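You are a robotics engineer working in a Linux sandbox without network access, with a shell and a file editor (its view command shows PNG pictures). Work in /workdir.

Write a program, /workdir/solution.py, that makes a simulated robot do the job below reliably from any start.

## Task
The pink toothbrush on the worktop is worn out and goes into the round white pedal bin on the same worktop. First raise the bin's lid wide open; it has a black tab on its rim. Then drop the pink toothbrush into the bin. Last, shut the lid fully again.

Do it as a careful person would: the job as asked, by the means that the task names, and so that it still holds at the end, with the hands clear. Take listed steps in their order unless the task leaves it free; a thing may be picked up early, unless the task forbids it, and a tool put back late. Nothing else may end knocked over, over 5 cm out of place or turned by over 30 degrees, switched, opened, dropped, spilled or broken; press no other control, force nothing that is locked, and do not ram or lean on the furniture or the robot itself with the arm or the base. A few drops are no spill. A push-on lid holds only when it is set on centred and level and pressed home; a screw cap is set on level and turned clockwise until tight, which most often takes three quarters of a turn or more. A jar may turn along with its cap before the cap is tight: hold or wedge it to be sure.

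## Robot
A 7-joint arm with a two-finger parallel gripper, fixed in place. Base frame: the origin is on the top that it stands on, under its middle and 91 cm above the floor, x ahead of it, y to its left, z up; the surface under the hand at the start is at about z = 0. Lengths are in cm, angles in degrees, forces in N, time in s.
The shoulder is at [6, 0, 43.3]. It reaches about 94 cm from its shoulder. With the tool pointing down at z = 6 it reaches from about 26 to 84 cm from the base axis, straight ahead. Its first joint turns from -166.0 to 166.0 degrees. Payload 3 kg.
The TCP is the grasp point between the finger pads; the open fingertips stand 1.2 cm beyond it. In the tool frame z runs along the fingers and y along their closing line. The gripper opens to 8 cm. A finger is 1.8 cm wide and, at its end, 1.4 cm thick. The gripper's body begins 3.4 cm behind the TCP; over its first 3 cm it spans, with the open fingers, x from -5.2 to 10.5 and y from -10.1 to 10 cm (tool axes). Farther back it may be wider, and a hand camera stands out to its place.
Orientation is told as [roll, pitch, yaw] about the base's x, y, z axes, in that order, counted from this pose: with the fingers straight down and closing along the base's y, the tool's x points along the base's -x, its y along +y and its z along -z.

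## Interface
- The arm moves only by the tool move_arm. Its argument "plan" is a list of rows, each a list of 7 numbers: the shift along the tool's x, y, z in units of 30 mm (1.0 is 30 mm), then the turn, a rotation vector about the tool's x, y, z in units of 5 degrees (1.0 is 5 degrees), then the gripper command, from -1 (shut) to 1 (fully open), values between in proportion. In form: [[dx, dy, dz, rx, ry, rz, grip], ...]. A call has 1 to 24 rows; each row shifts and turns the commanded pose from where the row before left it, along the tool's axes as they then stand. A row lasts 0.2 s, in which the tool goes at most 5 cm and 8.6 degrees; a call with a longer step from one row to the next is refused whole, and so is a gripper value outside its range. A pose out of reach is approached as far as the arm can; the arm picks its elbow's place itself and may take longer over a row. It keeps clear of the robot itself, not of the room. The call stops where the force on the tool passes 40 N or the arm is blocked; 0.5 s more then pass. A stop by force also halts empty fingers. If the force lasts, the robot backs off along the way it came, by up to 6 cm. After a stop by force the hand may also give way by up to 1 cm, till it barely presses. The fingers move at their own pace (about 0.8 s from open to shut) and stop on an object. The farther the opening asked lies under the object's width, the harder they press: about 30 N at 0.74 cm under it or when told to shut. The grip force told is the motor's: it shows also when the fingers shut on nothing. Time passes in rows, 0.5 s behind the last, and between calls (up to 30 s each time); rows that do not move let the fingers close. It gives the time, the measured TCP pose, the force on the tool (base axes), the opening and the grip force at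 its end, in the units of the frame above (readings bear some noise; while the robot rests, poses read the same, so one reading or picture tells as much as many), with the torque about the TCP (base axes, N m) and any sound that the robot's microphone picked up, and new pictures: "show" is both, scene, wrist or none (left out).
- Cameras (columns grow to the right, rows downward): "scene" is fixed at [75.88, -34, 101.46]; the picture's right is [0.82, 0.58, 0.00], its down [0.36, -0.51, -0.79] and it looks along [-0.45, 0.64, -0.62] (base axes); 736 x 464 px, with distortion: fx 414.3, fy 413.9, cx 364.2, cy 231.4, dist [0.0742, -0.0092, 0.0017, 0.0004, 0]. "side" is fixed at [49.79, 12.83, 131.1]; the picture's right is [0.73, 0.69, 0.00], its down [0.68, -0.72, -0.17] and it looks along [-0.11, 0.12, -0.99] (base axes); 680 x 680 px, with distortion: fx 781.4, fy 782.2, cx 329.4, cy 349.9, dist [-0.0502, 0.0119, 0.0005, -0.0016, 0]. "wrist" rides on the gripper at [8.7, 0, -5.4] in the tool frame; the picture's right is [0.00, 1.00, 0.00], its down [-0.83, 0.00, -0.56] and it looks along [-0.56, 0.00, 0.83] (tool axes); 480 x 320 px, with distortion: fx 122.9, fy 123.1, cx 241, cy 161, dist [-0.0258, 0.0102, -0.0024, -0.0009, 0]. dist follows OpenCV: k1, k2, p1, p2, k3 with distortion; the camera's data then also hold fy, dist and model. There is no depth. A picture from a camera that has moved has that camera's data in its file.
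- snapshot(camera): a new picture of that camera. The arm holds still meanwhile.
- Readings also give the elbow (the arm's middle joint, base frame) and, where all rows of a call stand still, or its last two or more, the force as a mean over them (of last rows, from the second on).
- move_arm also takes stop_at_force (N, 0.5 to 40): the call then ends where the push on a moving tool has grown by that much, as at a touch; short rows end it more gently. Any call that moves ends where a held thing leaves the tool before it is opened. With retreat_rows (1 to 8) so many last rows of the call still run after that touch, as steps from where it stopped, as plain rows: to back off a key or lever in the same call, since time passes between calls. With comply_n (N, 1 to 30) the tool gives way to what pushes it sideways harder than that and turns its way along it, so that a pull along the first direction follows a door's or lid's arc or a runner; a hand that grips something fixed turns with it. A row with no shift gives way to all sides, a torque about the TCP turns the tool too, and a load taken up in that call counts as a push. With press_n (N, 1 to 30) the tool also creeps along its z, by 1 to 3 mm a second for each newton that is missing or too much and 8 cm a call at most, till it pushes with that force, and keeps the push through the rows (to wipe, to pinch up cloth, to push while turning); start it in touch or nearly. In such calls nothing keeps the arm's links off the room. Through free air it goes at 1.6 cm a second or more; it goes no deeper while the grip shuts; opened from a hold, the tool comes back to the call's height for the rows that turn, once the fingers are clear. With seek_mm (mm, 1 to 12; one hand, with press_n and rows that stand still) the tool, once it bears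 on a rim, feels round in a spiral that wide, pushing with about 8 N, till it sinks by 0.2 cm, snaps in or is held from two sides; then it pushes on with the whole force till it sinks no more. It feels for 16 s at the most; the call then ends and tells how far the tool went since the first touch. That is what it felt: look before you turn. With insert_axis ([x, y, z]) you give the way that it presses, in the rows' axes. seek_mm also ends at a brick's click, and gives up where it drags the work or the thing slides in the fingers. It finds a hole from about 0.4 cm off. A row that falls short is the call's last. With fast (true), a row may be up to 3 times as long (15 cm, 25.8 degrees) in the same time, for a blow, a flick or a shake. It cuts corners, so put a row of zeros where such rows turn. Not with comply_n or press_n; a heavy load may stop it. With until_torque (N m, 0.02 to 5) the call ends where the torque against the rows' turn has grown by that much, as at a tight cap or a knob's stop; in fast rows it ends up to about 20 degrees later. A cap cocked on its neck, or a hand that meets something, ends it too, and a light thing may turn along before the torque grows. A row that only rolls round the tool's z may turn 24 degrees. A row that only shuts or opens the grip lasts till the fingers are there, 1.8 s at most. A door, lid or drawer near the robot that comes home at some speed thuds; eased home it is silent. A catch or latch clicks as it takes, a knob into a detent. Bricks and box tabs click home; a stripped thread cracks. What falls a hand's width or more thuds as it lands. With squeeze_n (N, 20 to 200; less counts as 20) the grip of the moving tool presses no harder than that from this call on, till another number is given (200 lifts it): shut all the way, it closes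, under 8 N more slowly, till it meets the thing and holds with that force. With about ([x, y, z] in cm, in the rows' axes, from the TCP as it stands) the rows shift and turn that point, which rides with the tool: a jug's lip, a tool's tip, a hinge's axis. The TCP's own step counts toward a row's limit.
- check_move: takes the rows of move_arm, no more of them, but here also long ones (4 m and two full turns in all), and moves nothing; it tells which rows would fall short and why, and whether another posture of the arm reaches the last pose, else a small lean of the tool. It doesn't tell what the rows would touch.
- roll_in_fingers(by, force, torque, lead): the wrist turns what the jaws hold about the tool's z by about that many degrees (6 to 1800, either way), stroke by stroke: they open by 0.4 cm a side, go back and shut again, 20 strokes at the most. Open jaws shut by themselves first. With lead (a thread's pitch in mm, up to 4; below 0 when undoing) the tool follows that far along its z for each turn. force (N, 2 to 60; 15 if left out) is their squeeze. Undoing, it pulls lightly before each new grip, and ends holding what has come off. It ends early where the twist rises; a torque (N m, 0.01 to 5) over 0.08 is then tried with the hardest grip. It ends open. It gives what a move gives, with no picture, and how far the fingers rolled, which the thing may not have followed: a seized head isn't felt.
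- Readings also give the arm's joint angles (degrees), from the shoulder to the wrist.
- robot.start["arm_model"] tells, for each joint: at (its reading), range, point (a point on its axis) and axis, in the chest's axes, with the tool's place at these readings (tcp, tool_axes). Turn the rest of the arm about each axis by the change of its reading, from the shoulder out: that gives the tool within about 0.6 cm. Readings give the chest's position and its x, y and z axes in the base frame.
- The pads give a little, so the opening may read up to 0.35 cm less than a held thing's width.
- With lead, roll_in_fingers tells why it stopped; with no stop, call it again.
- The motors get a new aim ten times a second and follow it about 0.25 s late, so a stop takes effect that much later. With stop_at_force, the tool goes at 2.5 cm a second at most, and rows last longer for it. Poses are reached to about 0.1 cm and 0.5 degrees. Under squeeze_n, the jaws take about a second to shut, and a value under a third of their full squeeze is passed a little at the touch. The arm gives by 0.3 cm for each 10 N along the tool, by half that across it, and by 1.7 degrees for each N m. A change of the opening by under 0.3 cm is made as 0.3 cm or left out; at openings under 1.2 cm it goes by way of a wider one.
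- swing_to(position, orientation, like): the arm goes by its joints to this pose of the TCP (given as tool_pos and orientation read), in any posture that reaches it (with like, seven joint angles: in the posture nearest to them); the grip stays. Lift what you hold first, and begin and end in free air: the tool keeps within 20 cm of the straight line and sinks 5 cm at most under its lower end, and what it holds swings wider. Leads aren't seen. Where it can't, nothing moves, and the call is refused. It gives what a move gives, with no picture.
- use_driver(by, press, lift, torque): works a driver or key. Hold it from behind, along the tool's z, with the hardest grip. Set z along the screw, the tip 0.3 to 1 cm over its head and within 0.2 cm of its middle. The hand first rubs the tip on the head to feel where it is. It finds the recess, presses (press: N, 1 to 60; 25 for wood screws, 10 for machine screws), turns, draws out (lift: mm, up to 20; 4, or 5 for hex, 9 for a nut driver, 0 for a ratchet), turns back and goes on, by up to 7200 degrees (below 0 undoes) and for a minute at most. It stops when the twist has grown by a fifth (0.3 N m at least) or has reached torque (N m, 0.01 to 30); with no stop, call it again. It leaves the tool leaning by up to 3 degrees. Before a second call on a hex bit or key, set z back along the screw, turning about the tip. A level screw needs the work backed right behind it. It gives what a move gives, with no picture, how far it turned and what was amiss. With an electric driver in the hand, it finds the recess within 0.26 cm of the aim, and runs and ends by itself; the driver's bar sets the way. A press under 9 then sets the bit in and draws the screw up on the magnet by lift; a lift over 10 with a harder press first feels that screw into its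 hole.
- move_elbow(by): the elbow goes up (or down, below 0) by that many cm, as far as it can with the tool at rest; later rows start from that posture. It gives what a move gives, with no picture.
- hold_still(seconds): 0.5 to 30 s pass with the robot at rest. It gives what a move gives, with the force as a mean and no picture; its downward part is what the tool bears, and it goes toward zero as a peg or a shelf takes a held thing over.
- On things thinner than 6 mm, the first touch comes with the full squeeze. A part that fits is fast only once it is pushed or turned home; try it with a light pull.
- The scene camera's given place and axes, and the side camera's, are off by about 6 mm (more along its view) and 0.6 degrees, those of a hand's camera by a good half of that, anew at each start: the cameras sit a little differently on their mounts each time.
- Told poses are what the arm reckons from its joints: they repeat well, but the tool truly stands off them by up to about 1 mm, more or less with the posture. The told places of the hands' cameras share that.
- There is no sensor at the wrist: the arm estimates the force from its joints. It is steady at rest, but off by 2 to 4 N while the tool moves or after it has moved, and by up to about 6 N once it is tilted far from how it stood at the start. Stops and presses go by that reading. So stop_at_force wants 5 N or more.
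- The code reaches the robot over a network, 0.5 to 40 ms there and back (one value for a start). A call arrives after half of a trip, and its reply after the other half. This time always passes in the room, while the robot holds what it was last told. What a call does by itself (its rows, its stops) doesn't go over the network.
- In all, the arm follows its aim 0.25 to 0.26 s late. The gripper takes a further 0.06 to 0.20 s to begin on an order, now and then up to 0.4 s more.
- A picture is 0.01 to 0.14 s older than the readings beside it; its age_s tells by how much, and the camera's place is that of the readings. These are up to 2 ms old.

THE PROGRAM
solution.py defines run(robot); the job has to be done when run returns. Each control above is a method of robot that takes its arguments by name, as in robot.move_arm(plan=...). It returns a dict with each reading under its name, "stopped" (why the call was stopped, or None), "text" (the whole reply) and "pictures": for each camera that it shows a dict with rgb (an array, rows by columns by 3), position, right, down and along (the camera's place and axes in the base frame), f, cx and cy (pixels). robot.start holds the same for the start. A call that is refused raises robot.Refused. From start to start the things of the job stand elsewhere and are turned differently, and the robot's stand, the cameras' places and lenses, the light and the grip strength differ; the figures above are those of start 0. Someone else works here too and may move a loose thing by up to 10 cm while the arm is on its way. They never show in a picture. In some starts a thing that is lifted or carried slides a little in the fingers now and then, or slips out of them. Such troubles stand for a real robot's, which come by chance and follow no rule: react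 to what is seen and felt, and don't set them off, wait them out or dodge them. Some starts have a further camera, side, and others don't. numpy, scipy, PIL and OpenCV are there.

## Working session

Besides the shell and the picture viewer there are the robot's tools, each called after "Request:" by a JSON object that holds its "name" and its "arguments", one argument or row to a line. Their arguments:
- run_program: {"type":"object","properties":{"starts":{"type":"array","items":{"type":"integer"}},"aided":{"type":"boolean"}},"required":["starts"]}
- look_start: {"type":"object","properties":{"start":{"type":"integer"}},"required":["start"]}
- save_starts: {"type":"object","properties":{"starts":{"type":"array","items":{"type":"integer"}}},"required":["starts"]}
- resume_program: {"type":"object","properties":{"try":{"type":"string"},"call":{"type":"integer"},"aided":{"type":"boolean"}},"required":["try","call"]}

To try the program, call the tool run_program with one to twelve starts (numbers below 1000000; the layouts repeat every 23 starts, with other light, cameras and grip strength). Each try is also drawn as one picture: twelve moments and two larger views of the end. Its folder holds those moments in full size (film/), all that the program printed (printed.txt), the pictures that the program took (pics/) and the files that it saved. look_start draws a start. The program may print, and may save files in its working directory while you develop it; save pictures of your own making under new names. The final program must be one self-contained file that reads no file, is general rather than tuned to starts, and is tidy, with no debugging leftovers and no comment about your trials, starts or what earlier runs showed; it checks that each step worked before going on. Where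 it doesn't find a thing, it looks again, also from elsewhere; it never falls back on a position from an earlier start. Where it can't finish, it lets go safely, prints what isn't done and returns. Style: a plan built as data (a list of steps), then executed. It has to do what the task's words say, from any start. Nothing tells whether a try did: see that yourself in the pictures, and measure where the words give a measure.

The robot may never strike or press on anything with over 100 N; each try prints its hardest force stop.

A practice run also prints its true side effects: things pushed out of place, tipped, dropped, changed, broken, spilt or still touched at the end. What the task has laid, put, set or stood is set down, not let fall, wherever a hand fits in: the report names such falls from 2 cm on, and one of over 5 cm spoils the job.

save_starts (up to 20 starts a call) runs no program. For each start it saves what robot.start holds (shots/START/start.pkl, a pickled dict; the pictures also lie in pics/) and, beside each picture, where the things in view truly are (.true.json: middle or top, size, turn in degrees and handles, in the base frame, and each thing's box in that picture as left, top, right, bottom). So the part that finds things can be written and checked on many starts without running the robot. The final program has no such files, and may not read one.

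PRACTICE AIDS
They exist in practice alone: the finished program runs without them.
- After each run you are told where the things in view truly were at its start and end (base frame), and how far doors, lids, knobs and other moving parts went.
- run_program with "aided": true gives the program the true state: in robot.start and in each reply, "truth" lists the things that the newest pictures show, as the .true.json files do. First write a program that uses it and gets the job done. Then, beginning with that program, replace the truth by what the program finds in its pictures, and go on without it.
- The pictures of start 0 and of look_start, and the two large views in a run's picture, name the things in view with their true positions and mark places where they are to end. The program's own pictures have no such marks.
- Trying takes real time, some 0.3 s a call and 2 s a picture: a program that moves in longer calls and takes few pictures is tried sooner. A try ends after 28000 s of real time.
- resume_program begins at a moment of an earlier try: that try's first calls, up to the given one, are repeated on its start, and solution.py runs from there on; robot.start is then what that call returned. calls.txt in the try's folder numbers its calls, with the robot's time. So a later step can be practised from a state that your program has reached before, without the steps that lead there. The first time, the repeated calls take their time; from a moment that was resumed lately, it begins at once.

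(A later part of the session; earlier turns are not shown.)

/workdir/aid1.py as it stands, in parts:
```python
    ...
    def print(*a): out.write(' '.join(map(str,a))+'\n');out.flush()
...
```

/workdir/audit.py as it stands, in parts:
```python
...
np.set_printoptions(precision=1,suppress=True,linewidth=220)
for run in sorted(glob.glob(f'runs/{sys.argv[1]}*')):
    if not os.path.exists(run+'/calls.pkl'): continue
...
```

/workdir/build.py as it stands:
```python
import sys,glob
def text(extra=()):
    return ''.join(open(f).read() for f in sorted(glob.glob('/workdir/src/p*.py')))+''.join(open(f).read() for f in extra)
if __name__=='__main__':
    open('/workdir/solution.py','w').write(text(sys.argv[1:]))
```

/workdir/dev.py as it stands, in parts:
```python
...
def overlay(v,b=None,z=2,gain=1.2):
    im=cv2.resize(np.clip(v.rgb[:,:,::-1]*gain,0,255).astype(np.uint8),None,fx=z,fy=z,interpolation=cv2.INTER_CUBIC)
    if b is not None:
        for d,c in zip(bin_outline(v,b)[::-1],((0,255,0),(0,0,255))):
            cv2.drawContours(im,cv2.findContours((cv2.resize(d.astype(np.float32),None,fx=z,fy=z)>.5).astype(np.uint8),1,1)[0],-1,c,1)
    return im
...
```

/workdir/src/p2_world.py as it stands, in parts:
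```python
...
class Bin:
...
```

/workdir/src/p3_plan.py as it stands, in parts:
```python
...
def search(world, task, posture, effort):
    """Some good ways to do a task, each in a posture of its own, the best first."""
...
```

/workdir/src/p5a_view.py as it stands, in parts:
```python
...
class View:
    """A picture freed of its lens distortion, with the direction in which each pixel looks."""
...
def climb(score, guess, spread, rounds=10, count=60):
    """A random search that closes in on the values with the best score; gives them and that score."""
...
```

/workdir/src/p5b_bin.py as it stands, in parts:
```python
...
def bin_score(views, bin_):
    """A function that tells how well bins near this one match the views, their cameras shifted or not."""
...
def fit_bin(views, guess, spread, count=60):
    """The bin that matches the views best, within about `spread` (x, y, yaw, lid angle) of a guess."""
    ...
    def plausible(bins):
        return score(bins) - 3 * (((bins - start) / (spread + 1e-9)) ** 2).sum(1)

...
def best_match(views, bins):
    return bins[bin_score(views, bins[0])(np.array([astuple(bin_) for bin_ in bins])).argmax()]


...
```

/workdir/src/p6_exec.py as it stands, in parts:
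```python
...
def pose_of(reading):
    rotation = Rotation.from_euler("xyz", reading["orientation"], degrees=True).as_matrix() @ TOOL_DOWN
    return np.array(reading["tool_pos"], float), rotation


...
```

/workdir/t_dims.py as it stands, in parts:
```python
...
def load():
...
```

```bash
cd /workdir; head -24 runs/022_start150/out.txt; cat src/p5b_bin.py; cat shotsview.py
```

```text
   6 find_bin (47.9 -8.5 167.4 0.0)
   9 top 173 [ 44.5   1.  -16.8  65.4]
   9 plan looking way 1.00 slack 0.97 cost 0.04 [-74. -44.  13. 137.   8. 100. -31.] []
  23 find_bin (47.7 -8.2 167.5 0.0)
  51 top 243 [ 45.   1. -17.  65.]
  52 clutter [[36.0, 12.0, 19.0], [43.0, -36.0, 4.0], [32.0, -27.0, 4.0]] {'scene': array([-0. ,  1. , -0.4]), 'wrist': array([ 0.1, -0. , -0.1]), 'side': array([-0.3,  0.3,  0.3])}
  52   sight 0 (array([ 29.4, -35.9]), '127 pink 0.23 head 0.111 d 66')
  52 final 87.68046042087279
  56      #9 [] [-0.5, -0.2, 1.8] w 0.0 [22.22, -22.04, 55.12] t 28.4
  64 plan opening way 1.00 slack 0.69 cost 0.74 [-68.  33.  -6. 154.  60. 119. -35.] [ 70.  34. -23.  20.  20.   7.  26.]
  73 track 1 (47.6 -8.3 167.4 0.0) like 0.95 3
  75   refit slack 0.69 cost 0.74
 104 track 4 (47.6 -8.3 167.9 87.3) like 0.91 1
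 108   sight 5 (array([ 29.2, -35.9]), '128 pink 0.26 head 0.142 d 113')
 110   sight 6 None
 111   sight 7 None
 111      #31 [] [3.3, -0.7, -0.5] w 3.6 [50.22, -10.21, 60.89] t 65.0
 124 plan binning way 1.00 slack 0.83 cost 0.28 [-50.  28.  -6. 139.  10.  21. -11.] [-12.   6.  -2.  11.  -4.  -6.  -0.  -8.  -3.  -5.  -1.  34.  21. -12. -10.]
 129   sight 8 (array([ 29.4, -35.9]), '127 pink 0.32 head 0.206 d 17')
 131   refit slack 0.84 cost 0.27
 132   sight 9 (array([ 29.4, -36.1]), '127 pink 0.34 head 0.147 d 12')
 134   refit slack 0.85 cost 0.28
 135      #50 [] [-0.3, -1.4, 0.5] w 1.42 [30.04, -36.97, 1.42] t 92.3
 142 track 10 (47.5 -8.3 167.9 92.8) like 0.74 2


# ---------------------------------------------------------------- finding the bin

FOOT_RING, TOP_RING = drum(DARK, 12.52, (0.0, 2.55)), drum(DARK, 12.22, (33.7, 34.6))
BODY_PIECES = (FOOT_RING, TOP_RING,
               drum(LIGHT, 12.2, (2.55, 34.7)),  # wall
               drum(DARK, 11.8, (34.0, 34.72)),  # mouth
               Piece(DARK, (12.0, 17.4), (-4.6, 4.6), (3.5, 3.8)),  # pedal
               Piece(DARK, (-12.58, -11.0), (-3.45, 3.45), (31.9, 35.72)))  # hinge
LID_PIECES = (drum(LIGHT, 12.43, (-0.15, 0.88)),  # rim
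              drum(LIGHT, 14.1, (0.88, 3.9), 51.0),  # dome
              Piece(DARK, (11.0, 14.3), (-3.55, 3.55), (0.22, 0.62)))  # tab


def cast_at_bins(bins, origin, rays):
    """Which rays meet dark and which light parts of each bin, given as rows of x, y, yaw and lid angle."""
    body = turned(bins[:, 2:3] * UP)
    lid = body @ turned(bins[:, 3:] * [0, -1, 0])
    foot = level(bins[:, :2])
    lid_middle = foot + body @ [-BIN_RADIUS, 0, HINGE_HEIGHT] + BIN_RADIUS * lid[..., 0]
    return cast([(pieces, np.einsum("bi,bij->jb", origin - middle, axes)[..., None],
                  axes.astype(np.float32).transpose(2, 0, 1) @ rays.T)
                 for pieces, middle, axes in ((BODY_PIECES, foot, body), (LID_PIECES, lid_middle, lid))])


def bin_outline(view, bin_):
    """The pixels of a view that show the bin's dark parts, and those that show its light ones."""
    masks = cast_at_bins(np.array([astuple(bin_)]), view.origin, view.rays.reshape(-1, 3))
    return [mask.reshape(view.grey.shape) for mask in masks]


def likeness(views, bin_):
    """The share of the dark edges that such a bin would show which the views do show."""
    found = expected = 0.0
    for view in views:
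        edges = dark_edges(np.where(bin_outline(view, bin_)[0], 50, 160).astype(np.float32))
        edges = excess(edges) * view.free
        found, expected = found + (edges * view.edges).sum(), expected + (edges ** 2).sum()
    return found / (expected + 20)


def bin_score(views, bin_):
    """A function that tells how well bins near this one match the views, their cameras shifted or not."""
    balls = [(bin_.centre + 2 * UP, 22), (bin_.centre + 34 * UP, 20)]
    balls += [(bin_.on_lid([TAB_END, 0, 0], angle), 12) for angle in (30, 60, 88)]
    evidence = [view.evidence(view.free & np.any([view.within(*ball) for ball in balls], 0), 2500) for view in views]
    return lambda bins, shifts=0.0: sum(cast_at_bins(bins, view.origin + shifts, rays)[0] @ weights
                                        for view, (rays, weights) in zip(views, evidence))


def fixed_camera_error(view, bin_):
    """The shift that brings a fixed camera's view in line with where the hand camera found the bin."""
    score, known = bin_score([view], bin_), np.array([astuple(bin_)])
    return climb(lambda shifts: score(known, shifts) - 0.7 * (shifts ** 2).sum(1), np.zeros(3), [1.6] * 3, 14, 150)[0]


def fit_bin(views, guess, spread, count=60):
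    """The bin that matches the views best, within about `spread` (x, y, yaw, lid angle) of a guess."""
    score, start, spread = bin_score(views, guess), np.array(astuple(guess)), np.array(spread, float)

    def plausible(bins):
        return score(bins) - 3 * (((bins - start) / (spread + 1e-9)) ** 2).sum(1)

    x, y, yaw, lid = max((climb(plausible, start, spread, 12, count) for _ in range(2)), key=lambda found: found[1])[0]
    return Bin(x, y, yaw, float(np.clip(lid, 0, LID_RANGE)))


def best_match(views, bins):
    return bins[bin_score(views, bins[0])(np.array([astuple(bin_) for bin_ in bins])).argmax()]


def with_best_yaw(views, bin_):
    """The bin fitted anew from the likeliest directions in which its tab might point."""
    bin_ = fit_bin(views, bin_, (0.8, 0.8, 0, 0))
    yaws = np.arange(0.0, 360.0, 4.0)
    scores = bin_score(views, bin_)(np.array([astuple(replace(bin_, yaw=yaw)) for yaw in yaws]))
    peaks = np.flatnonzero(scores == ndimage.maximum_filter1d(scores, 11, mode="wrap"))
    best = yaws[peaks[np.argsort(-scores[peaks])[:2]]]
    return best_match(views, [fit_bin(views, replace(bin_, yaw=yaw), (0.6, 0.6, 5, 0)) for yaw in (*best, best[0] + 180)])


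def find_bin(views):
    """The shut bin, found by the thin dark rings round its foot and its top; None if there is none."""
    centres = level(np.mgrid[-85:86, -85:86].reshape(2, -1).T)
    centres = centres[(length(centres) > 25) & (length(centres) < 85)]
    support = np.zeros(len(centres))
    for view in views:
        lines = cv2.morphologyEx(np.log(view.grey + 8), cv2.MORPH_BLACKHAT, np.ones((9, 9)))
        lines = cv2.dilate(np.clip(lines - 0.1, 0, 0.4) * view.free, np.ones((3, 3)))
        facing = np.degrees(np.arctan2(*(view.origin - centres).T[1::-1]))
        arc = heading(facing[:, None] + np.linspace(-70, 70, 15))
        rings = [np.nan_to_num(view.sample(lines, centres[:, None] + ring.radius * arc + np.mean(ring.z) * UP)).mean(1)
                 for ring in (FOOT_RING, TOP_RING)]
        support += np.sqrt((rings[0] + 0.02) * (rings[1] + 0.02))
    found = []
    for _ in range(3):
        centre = centres[support.argmax()]
        support[length(centres - centre) < 6] = 0
        found.append(with_best_yaw(views, Bin(*centre[:2], 0.0)))
        if likeness(views, found[-1]) > 0.5:
            break
    best = max(found, key=lambda bin_: likeness(views, bin_))
    return best if likeness(views, best) > 0.25 else None


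def moved_bin(views, known):
    """The bin after it or its lid may have moved, sought ever farther afield; None if it is not found."""
    for spread in ((2, 2, 4, 3), (7, 7, 20, 3)):
        bin_ = best_match(views, [fit_bin(views, replace(known, lid=lid), spread, 120) for lid in {known.lid, 0, 88}])
        scan = [replace(bin_, lid=lid) for lid in np.arange(0.0, LID_RANGE)]
        bin_ = fit_bin(views, best_match(views, scan), (0.5, 0.5, 2, 1.5))
        if likeness(views, bin_) > 0.45:
            return bin_
    return find_bin(views)
from dev import *
S=pickle.load(open(f'runs/{sys.argv[1]}/shots.pkl','rb'));ims=[]
for k in map(int,sys.argv[2:]):
    s=S[k];im=s['reading']['pictures'][s['cam']]['rgb'][:,:,::-1].copy()
    im=cv2.resize(im,(720,480),interpolation=cv2.INTER_CUBIC);cv2.putText(im,str(k),(5,20),0,.7,(0,0,255),2);ims.append(im)
if len(ims)%2: ims.append(ims[0]*0)
cv2.imwrite('/tmp/v.png',np.vstack([np.hstack(ims[i:i+2]) for i in range(0,len(ims),2)]))
```

```bash
cd /workdir; cat src/p5a_view.py src/p5c_top.py
```

```text
# ---------------------------------------------------------------- pictures

# A convex piece: its bounds along x, y and z; with a radius it is round, and narrows upward by its taper.
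Piece = namedtuple("Piece", "dark x y z radius taper", defaults=(None, 0.0))
DARK, LIGHT = True, False


def drum(dark, radius, z, taper=0.0):
    return Piece(dark, None, None, z, radius, taper)


def depth_to(piece, origin, rays):
    """How far along each ray it meets a piece, or infinity. Origin and rays have their coordinate first."""
    with np.errstate(divide="ignore", invalid="ignore"):
        spans = [[(bound - start) / ray for bound in bounds]
                 for start, ray, bounds in zip(origin, rays, (piece.x, piece.y, piece.z)) if bounds]
        if piece.radius:
            square = rays[0] ** 2 + rays[1] ** 2
            middle = -(origin[0] * rays[0] + origin[1] * rays[1] + piece.taper / 2 * rays[2]) / square
            outside = origin[0] ** 2 + origin[1] ** 2 + piece.taper * origin[2] - piece.radius ** 2
            half = np.sqrt(middle ** 2 - outside / square)
            spans.append((middle - half, middle + half))
    enter = reduce(np.maximum, [np.minimum(*span) for span in spans])
    leave = reduce(np.minimum, [np.maximum(*span) for span in spans])
    return np.where((enter < leave) & (enter > 0), enter, np.float32(np.inf))


def cast(groups):
    """Which rays first meet a dark piece and which a light one; a group is pieces, an origin and rays."""
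    depths = [np.inf, np.inf]
    for pieces, origin, rays in groups:
        origin, rays = (np.ascontiguousarray(part, np.float32) for part in (origin, rays))
        for piece in pieces:
            depths[piece.dark] = np.minimum(depths[piece.dark], depth_to(piece, origin, rays))
    return depths[1] < depths[0], depths[0] < depths[1]


def dark_edges(grey):
    """Up to 1 on the dark side of a strong edge, down to -1 on its light side, and 0 far from one."""
    grey = cv2.GaussianBlur(grey, (0, 0), 0.6)
    window = cv2.getStructuringElement(cv2.MORPH_ELLIPSE, (11, 11))
    high, low = cv2.dilate(grey, window) + 2, cv2.erode(grey, window) + 2
    strength = np.clip((1 - low / high - 0.25) / 0.25, 0, 1)
    low = np.maximum(low, 0.2 * high)
    return strength * np.clip(4 * (low + 0.42 * (high - low) - grey - 2) / (high - low + 1), -1, 1)


class View:
    """A picture freed of its lens distortion, with the direction in which each pixel looks."""

    def __init__(self, picture, reading, shift=0.0):
        self.origin = np.array(picture["position"], float) + shift
        self.axes = np.array([picture[name] for name in ("right", "down", "along")], float)
        self.focal = np.array([picture["f"], picture.get("fy", picture["f"])])
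        self.middle = np.array([picture["cx"], picture["cy"]])
        self.size = np.array(picture["rgb"].shape[1::-1])
        lens = np.r_[np.c_[np.diag(self.focal), self.middle], [[0, 0, 1]]]
        source = cv2.initUndistortRectifyMap(lens, np.array(picture.get("dist", [0.0] * 5)), None, lens,
                                             self.size.tolist(), cv2.CV_32FC2)[0]
        self.rgb = cv2.remap(picture["rgb"], source, None, cv2.INTER_CUBIC,
                             borderMode=cv2.BORDER_REPLICATE).astype(np.float32)
        self.grey = self.rgb.mean(2)
        self.edges = dark_edges(self.grey)
        pixels = np.dstack(np.meshgrid(*map(np.arange, self.size)))
        rays = ((pixels - self.middle) / self.focal) @ self.axes[:2] + self.axes[2]
        self.rays = (rays / length(rays)[..., None]).astype(np.float32)
        self.free = ((source > 0) & (source < self.size - 1)).all(-1) & ~self.covered_by_robot(reading)

    def within(self, centre, radius):
        """The pixels that a ball covers."""
        distance = length(centre - self.origin)
        limit = np.sqrt(1 - (radius / distance) ** 2) if distance > radius else -1.0
        return self.rays @ ((centre - self.origin) / distance).astype(np.float32) > limit

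    def covered_by_robot(self, reading):
        centres = ball_centres(link_frames(np.array(reading["joint angles"], float)), reading["gripper_width"])
        balls = [self.within(centre, radius + 0.3 + 0.008 * length(centre - self.origin))
                 for centre, radius in zip(centres, BALLS[:, 4]) if length(centre - self.origin) > radius + 3]
        plate = Piece(DARK, *zip(PLATE_MIDDLE - PLATE_HALF - 1, PLATE_MIDDLE + PLATE_HALF + 1))
        return np.any(balls, 0) | np.isfinite(depth_to(plate, self.origin, np.moveaxis(self.rays, -1, 0)))

    def sample(self, image, points):
        """The image's values where points appear; not a number where they are out of the picture."""
        local = (points - self.origin) @ self.axes.T
        pixels = local[..., :2] / np.maximum(local[..., 2:], 1e-6) * self.focal + self.middle
        return ndimage.map_coordinates(image, np.moveaxis(pixels[..., ::-1], -1, 0), np.float32, 1, cval=np.nan)

    def evidence(self, region, count):
        """Some of a region's rays that pass near an edge, and how much each speaks for a dark piece."""
        chosen = np.flatnonzero(region & (abs(self.edges) > 0.15))
        share = max(len(chosen) / count, 1.0)
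        chosen = RANDOM.permutation(chosen)[:count]
        return self.rays.reshape(-1, 3)[chosen], share * self.edges.ravel()[chosen]


def climb(score, guess, spread, rounds=10, count=60):
    """A random search that closes in on the values with the best score; gives them and that score."""
    guess, shape = np.array(guess, float), np.diag(spread)
    for _ in range(rounds):
        tries = np.r_[[guess], guess + RANDOM.normal(size=(count, len(guess))) @ shape]
        scores = score(tries)
        best = tries[np.argsort(-scores)[:count // 6]]
        guess, gathered = best[0], best - best.mean(0)
        sizes, directions = np.linalg.eigh(0.3 * shape.T @ shape + 0.7 * gathered.T @ gathered / len(best))
        shape = (directions * np.sqrt(excess(sizes))).T
    return guess, scores.max()


def hand_camera_error(readings):
    """How far the hand camera sits from its told place, in the tool's axes, as the dark finger pads show."""
    shots = []
    for reading in readings:
        view, (position, rotation) = View(reading["pictures"]["wrist"], reading), pose_of(reading)
        half = reading["gripper_width"] / 2
        pads = [Piece(DARK, PAD_X, (side * half, side * (half + PAD_THICKNESS)), PAD_Z) for side in (-1, 1)]
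        near = [view.within(position + side * (half + 0.4) * rotation[:, 1], 2.4) for side in (-1, 1)]
        rays, weights = view.evidence(np.any(near, 0), 3000)
        shots.append((pads, (view.origin - position) @ rotation, rays @ rotation, weights))

    def score(errors):
        return sum(cast([(pads, (origin + errors).T[..., None], rays.T)])[0] @ weights
                   for pads, origin, rays, weights in shots) - 30 * (errors ** 2).sum(1)

    return climb(score, np.zeros(3), [0.3] * 3, 12, 150)[0]


# ---------------------------------------------------------------- finding the worktop and what lies on it

def unhidden(view, bin_):
    """The pixels of a view in which neither the robot nor the bin is in the way."""
    return view.free & ~ndimage.binary_dilation(np.any(bin_outline(view, bin_), 0), iterations=3)


def level_grid(middle, half, cell, height):
    """Points on a level square; the first index runs along x and the second along y."""
    steps = np.arange(-half, half + cell / 2, cell)
    return np.dstack([*np.meshgrid(middle[0] + steps, middle[1] + steps, indexing="ij"),
                      np.full((len(steps),) * 2, height)])


def brightness_steps(view, bin_):
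    """Where the picture, laid flat at the worktop's height, changes in brightness, and how fast."""
    grid = level_grid(bin_.centre / 2, 75, 0.5, 0.0)
    light = view.sample(np.where(unhidden(view, bin_), np.log(view.grey + 8), np.nan), grid)
    slopes = 2 * np.dstack([ndimage.gaussian_filter(light, 1.2, order, truncate=3) for order in ((1, 0), (0, 1))])
    marked = length(slopes) > 0.012
    return grid[marked], level(slopes[marked])


def find_worktop(views, bin_):
    """How well the worktop shows, and where it is: it is lighter than what lies beyond its front edge
    and its free end, and a dark crease runs along the wall."""
    points, slopes = (np.concatenate(part) for part in zip(*(brightness_steps(view, bin_) for view in views)))

    def rises(toward, offsets, chosen):
        """About what length of edge grows lighter in this direction at each of the offsets."""
        rise = excess(slopes[chosen] @ toward, 3 * abs(slopes[chosen] @ np.cross(toward, UP)))
        votes = np.histogram(points[chosen] @ toward, 1000, (-125, 125), weights=rise / (rise + 0.04))[0]
        return np.interp(offsets, np.arange(1000) / 4 - 124.875, ndimage.gaussian_filter1d(votes, 2.5))

    def rated(angle):
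        back, hand = heading(angle), 1 if bin_.centre @ heading(angle - 90) > 0 else -1
        along = heading(angle - 90 * hand)
        walls, ends = np.arange(24, 60, 0.25), bin_.centre @ along + np.arange(8, 45, 0.25)
        near = points @ along > -10
        crease = np.sqrt(rises(-back, 1 - walls, near) * rises(back, walls + 1, near))
        wall_votes = ((rises(back, walls - WORKTOP_DEPTH, slice(None)) + 1.5 * crease)
                      * (abs(walls - bin_.centre @ back - 30) < 20))
        wall = walls[wall_votes.argmax()]
        end_votes = rises(-along, -ends, abs(points @ back - wall + WORKTOP_DEPTH / 2) < WORKTOP_DEPTH / 2)
        return (wall_votes.max() + 0.5 * end_votes.max(),
                Worktop(angle, hand, wall - WORKTOP_DEPTH, ends[end_votes.argmax()]))

    rough = max(map(rated, np.arange(0.0, 360.0, 1.5)), key=lambda found: found[0])[1]
    return max(map(rated, rough.angle + np.arange(-1.5, 1.6, 0.25)), key=lambda found: found[0])


def tints(view):
    """How much redder and how much bluer than green each pixel is, the picture's colour cast taken out."""
    logs = np.log(cv2.GaussianBlur(view.rgb, (0, 0), 0.7) + 15)
    chroma = logs[..., ::2] - logs[..., 1:2]
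    usual = np.median(chroma[view.grey > np.median(view.grey)], 0)
    return np.moveaxis(chroma - usual * np.minimum(view.grey / 60, 1)[..., None], -1, 0)


def pinkness(view):
    red, blue = tints(view)
    return excess(red, 1.2 * abs(blue - 0.28 * red))


# The toothbrush as one view shows it: how pink it is, how sure the side of its head, and how far the camera.
Sighting = namedtuple("Sighting", "brush pink head distance")


def sight_brush(view, world):
    """The pink grip lying on the worktop, with the side on which the neck and bristles show; or None."""
    clear = unhidden(view, world.bin)
    pink = np.where(clear, pinkness(view), np.nan)
    grid = level_grid(world.bin.centre / 2, 60, 0.3, BRUSH_THICKNESS * 0.7)
    flat_pink = np.nan_to_num(view.sample(pink, grid)) * world.top.holds(grid)
    standing_out = ndimage.gaussian_filter(flat_pink, 3) - ndimage.gaussian_filter(flat_pink, 12)
    around = length(grid - grid.reshape(-1, 3)[standing_out.argmax()]) < 7
    weights = excess(flat_pink[around], 0.4 * flat_pink[around].max())
    if np.count_nonzero(weights) < 20:
        return None
    middle = np.average(grid[around], 0, weights)
    spreads, directions = np.linalg.eigh(np.cov(grid[around, :2].T, aweights=weights))
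    yaw = np.degrees(np.arctan2(*directions[::-1, 1]))

    along, across = np.arange(-16, 16.01, 0.1), np.arange(-2.4, 2.41, 0.15)
    strip = middle + along[:, None, None] * heading(yaw) + across[:, None] * heading(yaw + 90)
    profile = view.sample(pink, strip[:, abs(across) < 0.4]).mean(1)
    strength = np.percentile(np.nan_to_num(profile[abs(along) < GRIP_LENGTH / 2]), 70)
    if strength < 0.08 or spreads[1] < 2.5 * spreads[0]:
        return None
    votes = np.nan_to_num(np.minimum(profile / strength, 1) - 0.5)
    shift = along[ndimage.uniform_filter1d(votes, int(10 * GRIP_LENGTH)).argmax()]

    light = ndimage.gaussian_filter(np.log(np.nan_to_num(view.sample(view.grey, strip)) + 8), (4, 0.5))
    ridge = (ndimage.grey_closing(light, (1, 17)) - ndimage.grey_opening(light, (1, 17)))[:, abs(across) < 1].max(1)
    shown = ndimage.binary_erosion(view.sample(1.0 * clear, strip).min(1) > 0.9, iterations=6)
    ridge = np.where(shown, np.minimum(ridge, 0.25), 0.05)
    head = ridge[abs(along - shift - 10) < 3].mean() - ridge[abs(along - shift + 10) < 3].mean()
    brush = Brush(middle + shift * heading(yaw), yaw if head > 0 else yaw + 180)
    return Sighting(brush, strength, abs(head), length(middle - view.origin))


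def lies_in_bin(view, bin_):
    """Whether a view from above shows a pink streak on the bin's dark floor."""
    floor = level_grid(bin_.centre, 12, 0.4, 3.2)
    floor_pink = np.nan_to_num(view.sample(pinkness(view) * bin_outline(view, bin_)[0] * view.free, floor))
    streak = ndimage.gaussian_filter(floor_pink, 1.2) - ndimage.median_filter(floor_pink, 13)
    return np.sort(streak[length(floor - bin_.centre) < 12])[-15] > 0.08


def colour_patches(view):
    """The pixels that show something green, and those that show something orange."""
    red, blue = tints(view)
    return (red < -0.13) & (blue < -0.09), (red > 0.06) & (blue < -0.15)


def patch_as_thing(view, patch, votes):
    """A colour patch as a low or a tall thing, by the height at which the other views agree with it best.

    A tall one is taken to carry a pump on top, which its colour doesn't show.
    """
    rays, heights = view.rays[patch], np.arange(1.0, 11.0, 0.5)
    points = view.origin + rays * ((heights[:, None] - view.origin[2]) / np.minimum(rays[:, 2], -0.01))[..., None]
    agreement = sum(np.nan_to_num(other.sample(vote, points)).mean(1) for other, vote in votes if other is not view)
    best = (agreement + 0.01 * heights).argmax()
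    middle, sides, yaw = cv2.minAreaRect(points[best, :, :2].astype(np.float32))
    if not 3 < max(sides) < 20 or np.max(agreement) < -0.3:
        return None
    if heights[best] > 4:
        return Thing(np.r_[middle, 0], 0.0, 0.0, 4.6, 19.0)
    return Thing(np.r_[middle, 0], yaw + 90 * np.argmax(sides), np.ptp(sides) / 2, min(sides) / 2 + 0.3, 3.8)


def find_clutter(views, world):
    """The other things on the worktop, each as the first of the views shows it."""
    things, clear = [], [unhidden(view, world.bin) for view in views]
    for masks in zip(*map(colour_patches, views)):
        votes = [(view, np.where(mask, 1.0, -0.5 * shown)) for view, mask, shown in zip(views, masks, clear)]
        for view, mask in zip(views, masks):
            labels, count = ndimage.label(ndimage.maximum_filter(mask, int(view.focal[0] / 22)))
            patches = [mask & (labels == label) for label in range(1, count + 1)]
            for thing in (patch_as_thing(view, patch, votes) for patch in patches if patch.sum() > 15):
                if (thing and world.top.holds(thing.middle)
                        and all(length(thing.middle - known.middle) > 7 for known in things)):
                    things.append(thing)
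    return things
```

```bash
cd /workdir; cat > t_lid.py <<'E'
from dev import *
run=sys.argv[1];S=pickle.load(open(f'runs/{run}/shots.pkl','rb'));ims=[]
x,y,yaw,lid=map(float,sys.argv[2].split(','))
for k in map(int,sys.argv[3:]):
    s=S[k];r=s['reading'];v=View(r['pictures'][s['cam']],r,pose_of(r)[1]@s['error'] if s['cam']=='wrist' else s['error'])
    b=Bin(x,y,yaw,lid);sc=bin_score([v],b)
    L=np.arange(80,97.);print(k,sc(np.array([[x,y,yaw,l] for l in L])).round().astype(int).tolist())
    ims.append(cv2.resize(overlay(v,b),(800,533)))
if len(ims)%2: ims.append(ims[0]*0)
cv2.imwrite('/tmp/v.png',np.vstack([np.hstack(ims[i:i+2]) for i in range(0,len(ims),2)]))
E
python t_lid.py 022_start150 47.5,-8.4,167.8,87.3 4 10 11 12
```

```text
4 [2622, 2641, 2641, 2634, 2638, 2492, 2550, 3010, 2893, 2355, 2422, 2658, 2711, 2662, 2656, 2665, 2669]
10 [-412, -412, -412, -412, -412, -412, -412, -412, -412, -412, -412, -412, -412, -412, -412, -412, -412]
11 [1794, 1794, 1794, 1794, 1794, 1794, 1794, 1794, 1794, 1794, 1794, 1794, 1794, 1788, 1788, 1788, 1788]
12 [1776, 1776, 1776, 1759, 1472, 1643, 1908, 2413, 2041, 1763, 1607, 1531, 1636, 1739, 1765, 1765, 1765]
```

View /tmp/v.png

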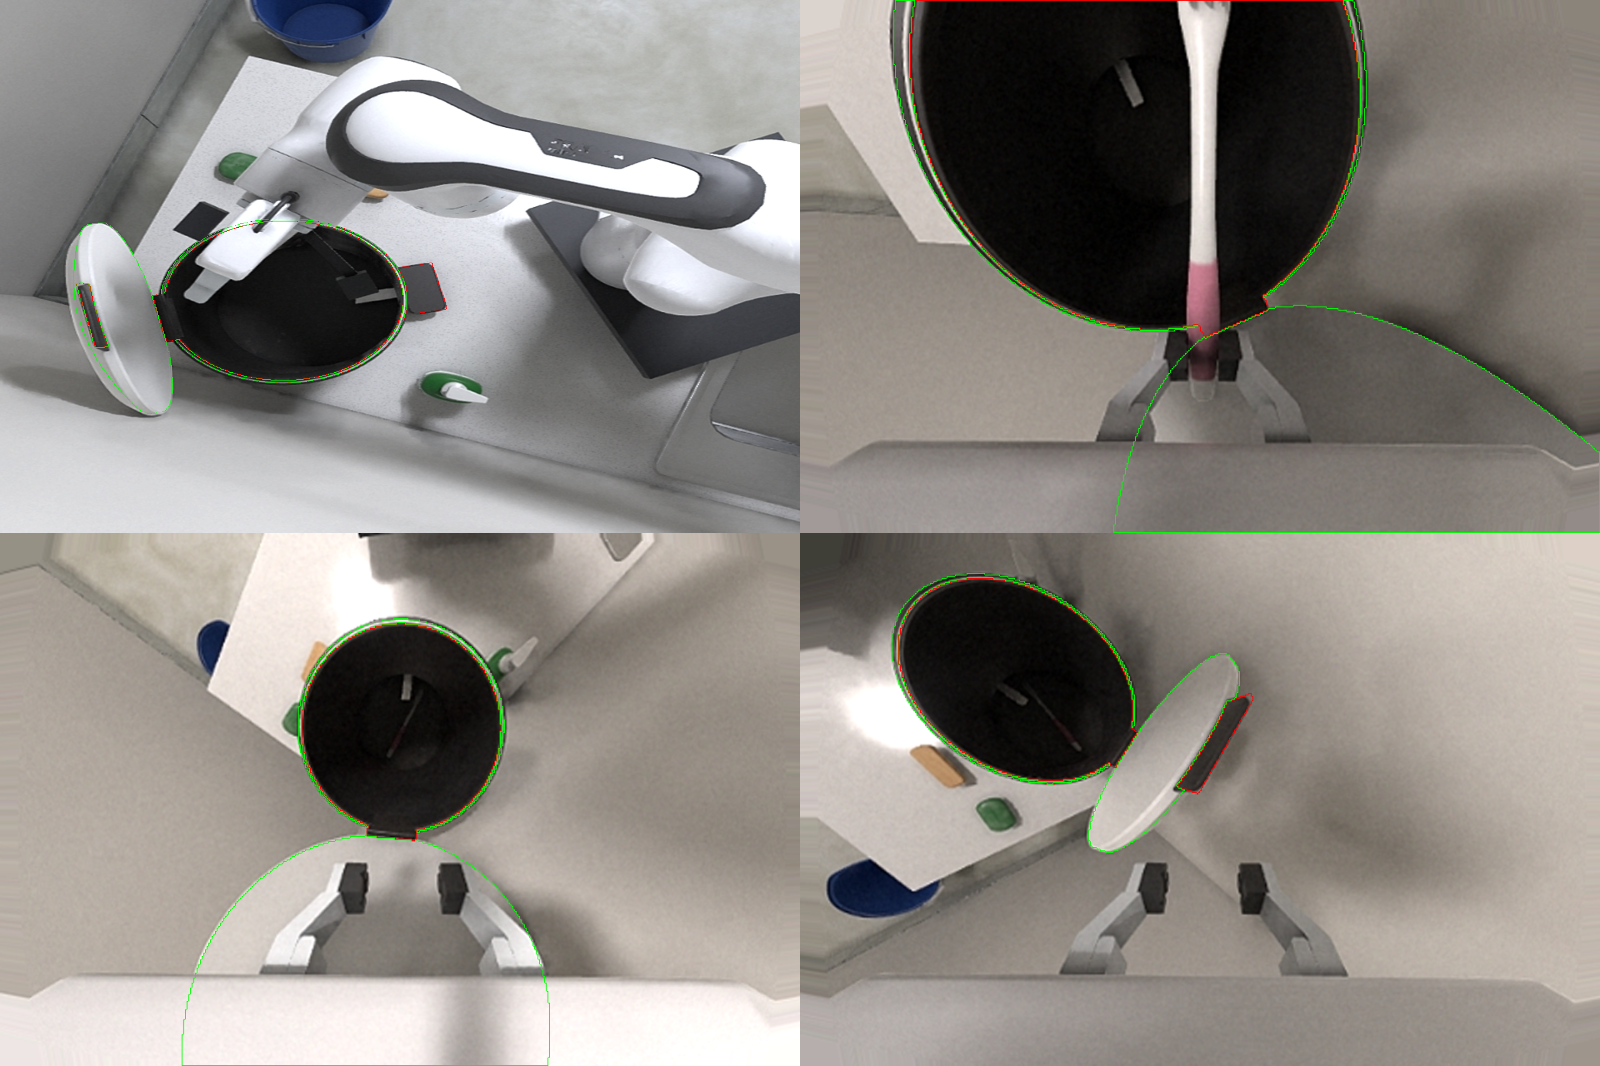

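```bash
cd /workdir; python t_lid.py 022_start150 47.5,-8.4,167.8,87.3 2 3; grep -h "track" runs/022*/out.txt runs/01[78]*/out.txt | awk '{print $7}' | tr -d ')' | sort -n | uniq -c | awk '$2>5{printf "%s:%s ",$2,$1}'
```

```text
2 [1127, 1156, 1192, 1217, 1244, 1255, 1272, 1290, 1299, 1305, 1309, 1303, 1296, 1281, 1272, 1258, 1232]
3 [1538, 1535, 1543, 1547, 1558, 1573, 1604, 1638, 1640, 1605, 1560, 1524, 1506, 1500, 1495, 1490, 1497]
40.0:1 40.1:1 85.7:1 86.1:1 86.2:1 86.3:2 86.4:1 86.6:1 86.7:4 86.8:3 86.9:1 87.0:1 87.1:2 87.2:1 87.3:1 87.4:1 87.5:4 87.6:1 87.7:1 87.8:1 87.9:5 88.0:3 88.1:1 88.2:2 88.3:2 88.4:1 88.6:1 88.7:2 88.8:2 89.0:2 89.1:2 89.2:2 89.3:1 89.4:4 89.5:2 89.6:6 89.7:2 89.8:5 89.9:4 90.0:6 90.1:16 90.2:6 90.3:6 90.4:3 90.5:8 90.6:8 90.7:5 90.8:6 90.9:1 91.0:3 91.2:2 91.3:2 91.4:4 91.5:3 91.7:2 92.2:1 92.4:1 92.5:1 92.8:1 93.1:1 93.2:1 93.4:1 94.0:1 
```

View /tmp/v.png

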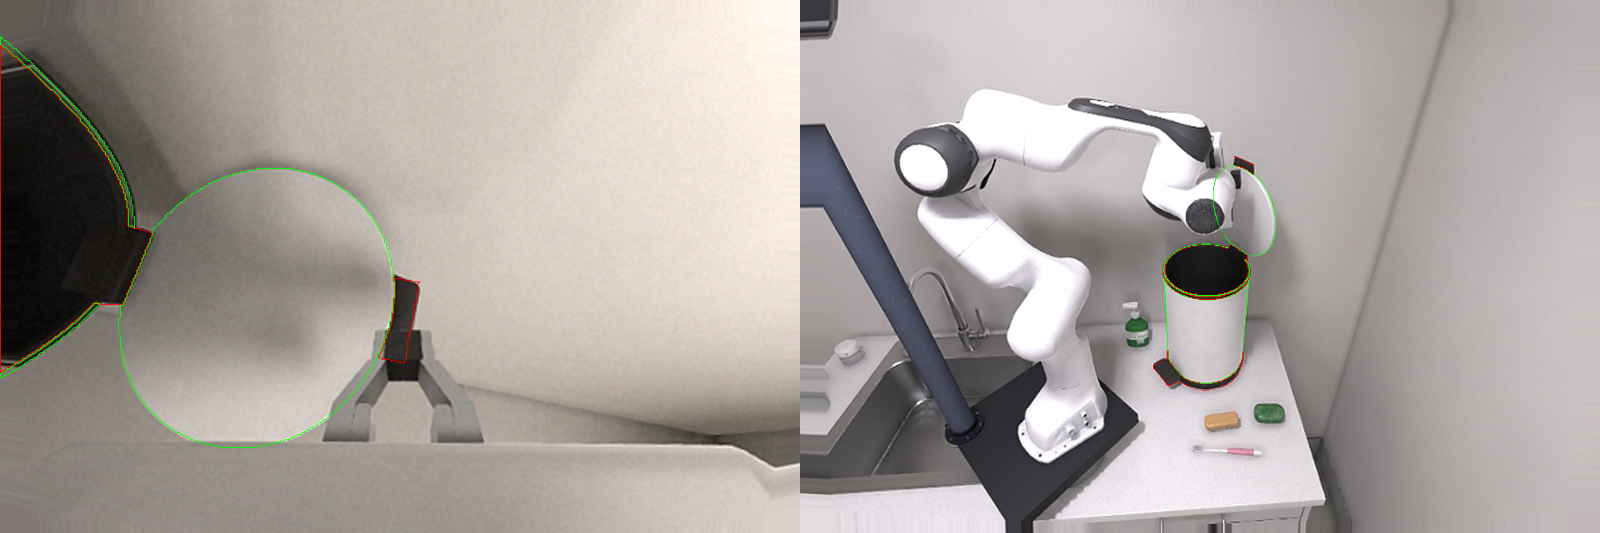

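```bash
cd /workdir; python - <<'E'
p='src/p5b_bin.py';s=open(p).read()
s=s.replace("""    x, y, yaw, lid = max((climb(plausible, start, spread, 12, count) for _ in range(2)), key=lambda found: found[1])[0]
""","""    scan = start + np.outer(np.linspace(-5, 5, 41), spread * [0, 0, 0, 1])
    climbs = [climb(plausible, first, spread, 12, count) for first in (start, scan[plausible(scan).argmax()])]
    x, y, yaw, lid = max(climbs, key=lambda found: found[1])[0]
""")
s=s.replace("""    best = yaws[peaks[np.argsort(-scores[peaks])[:2]]]
    return best_match(views, [fit_bin(views, replace(bin_, yaw=yaw), (0.6, 0.6, 5, 0)) for yaw in (*best, best[0] + 180)])
""","""    best = yaws[peaks[np.argsort(-scores[peaks])[:2]]]
    guesses = [replace(bin_, yaw=yaw) for yaw in (*best, best[0] + 180)]
    return best_match(views, [fit_bin(views, guess, (0.6, 0.6, 5, 0)) for guess in guesses])
""")
open(p,'w').write(s)
E
cat > t_track.py <<'E'
from dev import *
import re
for run in sorted(glob.glob(f'runs/{sys.argv[1]}*'))[int(sys.argv[2])::2]:
    S=pickle.load(open(run+'/shots.pkl','rb'));txt=open(run+'/out.txt').read().split('\n')
    def V(k):
        s=S[k];r=s['reading'];return View(r['pictures'][s['cam']],r,pose_of(r)[1]@s['error'] if s['cam']=='wrist' else s['error'])
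    T=[(int(m[1]),Bin(*map(float,m[2].split())),int(m[3]),i) for i,l in enumerate(txt) if (m:=re.search(r'track (\d+) \((.*?)\) like \S+ (\d)',l))]
    ic=[i for i,l in enumerate(txt) if 'plan closing' in l][0]
    j=[n for n,t in enumerate(T) if t[3]>ic][0]
    ks=[]
    for t in T[:j+1]:
        k=t[0]
        while S[k]['cam']!='wrist': k-=1
        ks.append(k)
    ks=ks[-T[j][2]:];views=[V(k) for k in ks]
    out=[]
    for d in (0,-5,5):
        b=fit_bin(views,replace(T[j-1][1],lid=T[j-1][1].lid+d),(.7,.7,3,2));out.append(round(b.lid,1))
    print(run,'before',T[j-1][1].lid,'logged',T[j][1].lid,'new',out,flush=True)
E
(python t_track.py 022 0; python t_track.py 017 0) > /tmp/a.txt & (python t_track.py 022 1; python t_track.py 018 1)> /tmp/b.txt; wait; cat /tmp/a.txt /tmp/b.txt
```

```text
runs/022_start150 before 93.1 logged 93.2 new [87.3, 87.2, 87.3]
runs/022_start157 before 89.8 logged 88.4 new [88.2, 88.1, 88.4]
runs/022_start164 before 86.7 logged 87.7 new [87.6, 87.6, 87.7]
runs/022_start169 before 86.4 logged 85.7 new [85.5, 85.8, 85.9]
runs/022_start178 before 87.8 logged 87.4 new [87.8, 87.7, 87.7]
runs/017_start103 before 92.5 logged 90.3 new [90.3, 90.2, 90.3]
runs/017_start105 before 91.2 logged 90.8 new [91.1, 91.0, 90.9]
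runs/017_start107 before 90.1 logged 90.4 new [90.4, 90.3, 90.4]
runs/017_start109 before 91.4 logged 90.5 new [90.7, 91.1, 91.2]
runs/017_start111 before 93.4 logged 90.7 new [90.6, 90.5, 90.6]
runs/017_start113 before 91.5 logged 90.3 new [90.2, 90.9, 90.6]
runs/022_start155 before 86.8 logged 86.8 new [86.8, 86.5, 86.8]
runs/022_start160 before 89.6 logged 88.7 new [88.9, 89.1, 89.0]
runs/022_start167 before 88.8 logged 89.6 new [89.6, 89.6, 89.6]
runs/022_start170 before 89.0 logged 89.1 new [88.7, 88.6, 88.5]
runs/022_start201 before 87.9 logged 87.9 new [87.8, 87.4, 87.7]
runs/018_start115 before 89.1 logged 90.1 new [90.0, 90.1, 90.0]
runs/018_start117 before 90.3 logged 90.5 new [90.5, 90.4, 90.6]
runs/018_start119 before 90.5 logged 90.3 new [90.2, 90.5, 90.6]
runs/018_start121 before 91.5 logged 89.7 new [89.8, 89.7, 89.8]
runs/018_start123 before 86.7 logged 86.2 new [86.2, 86.3, 86.3]
runs/018_start148 before 89.4 logged 90.0 new [89.8, 89.8, 89.5]
```

```bash
cd /workdir; python build.py dbg.py
```

```text
(no output)
```

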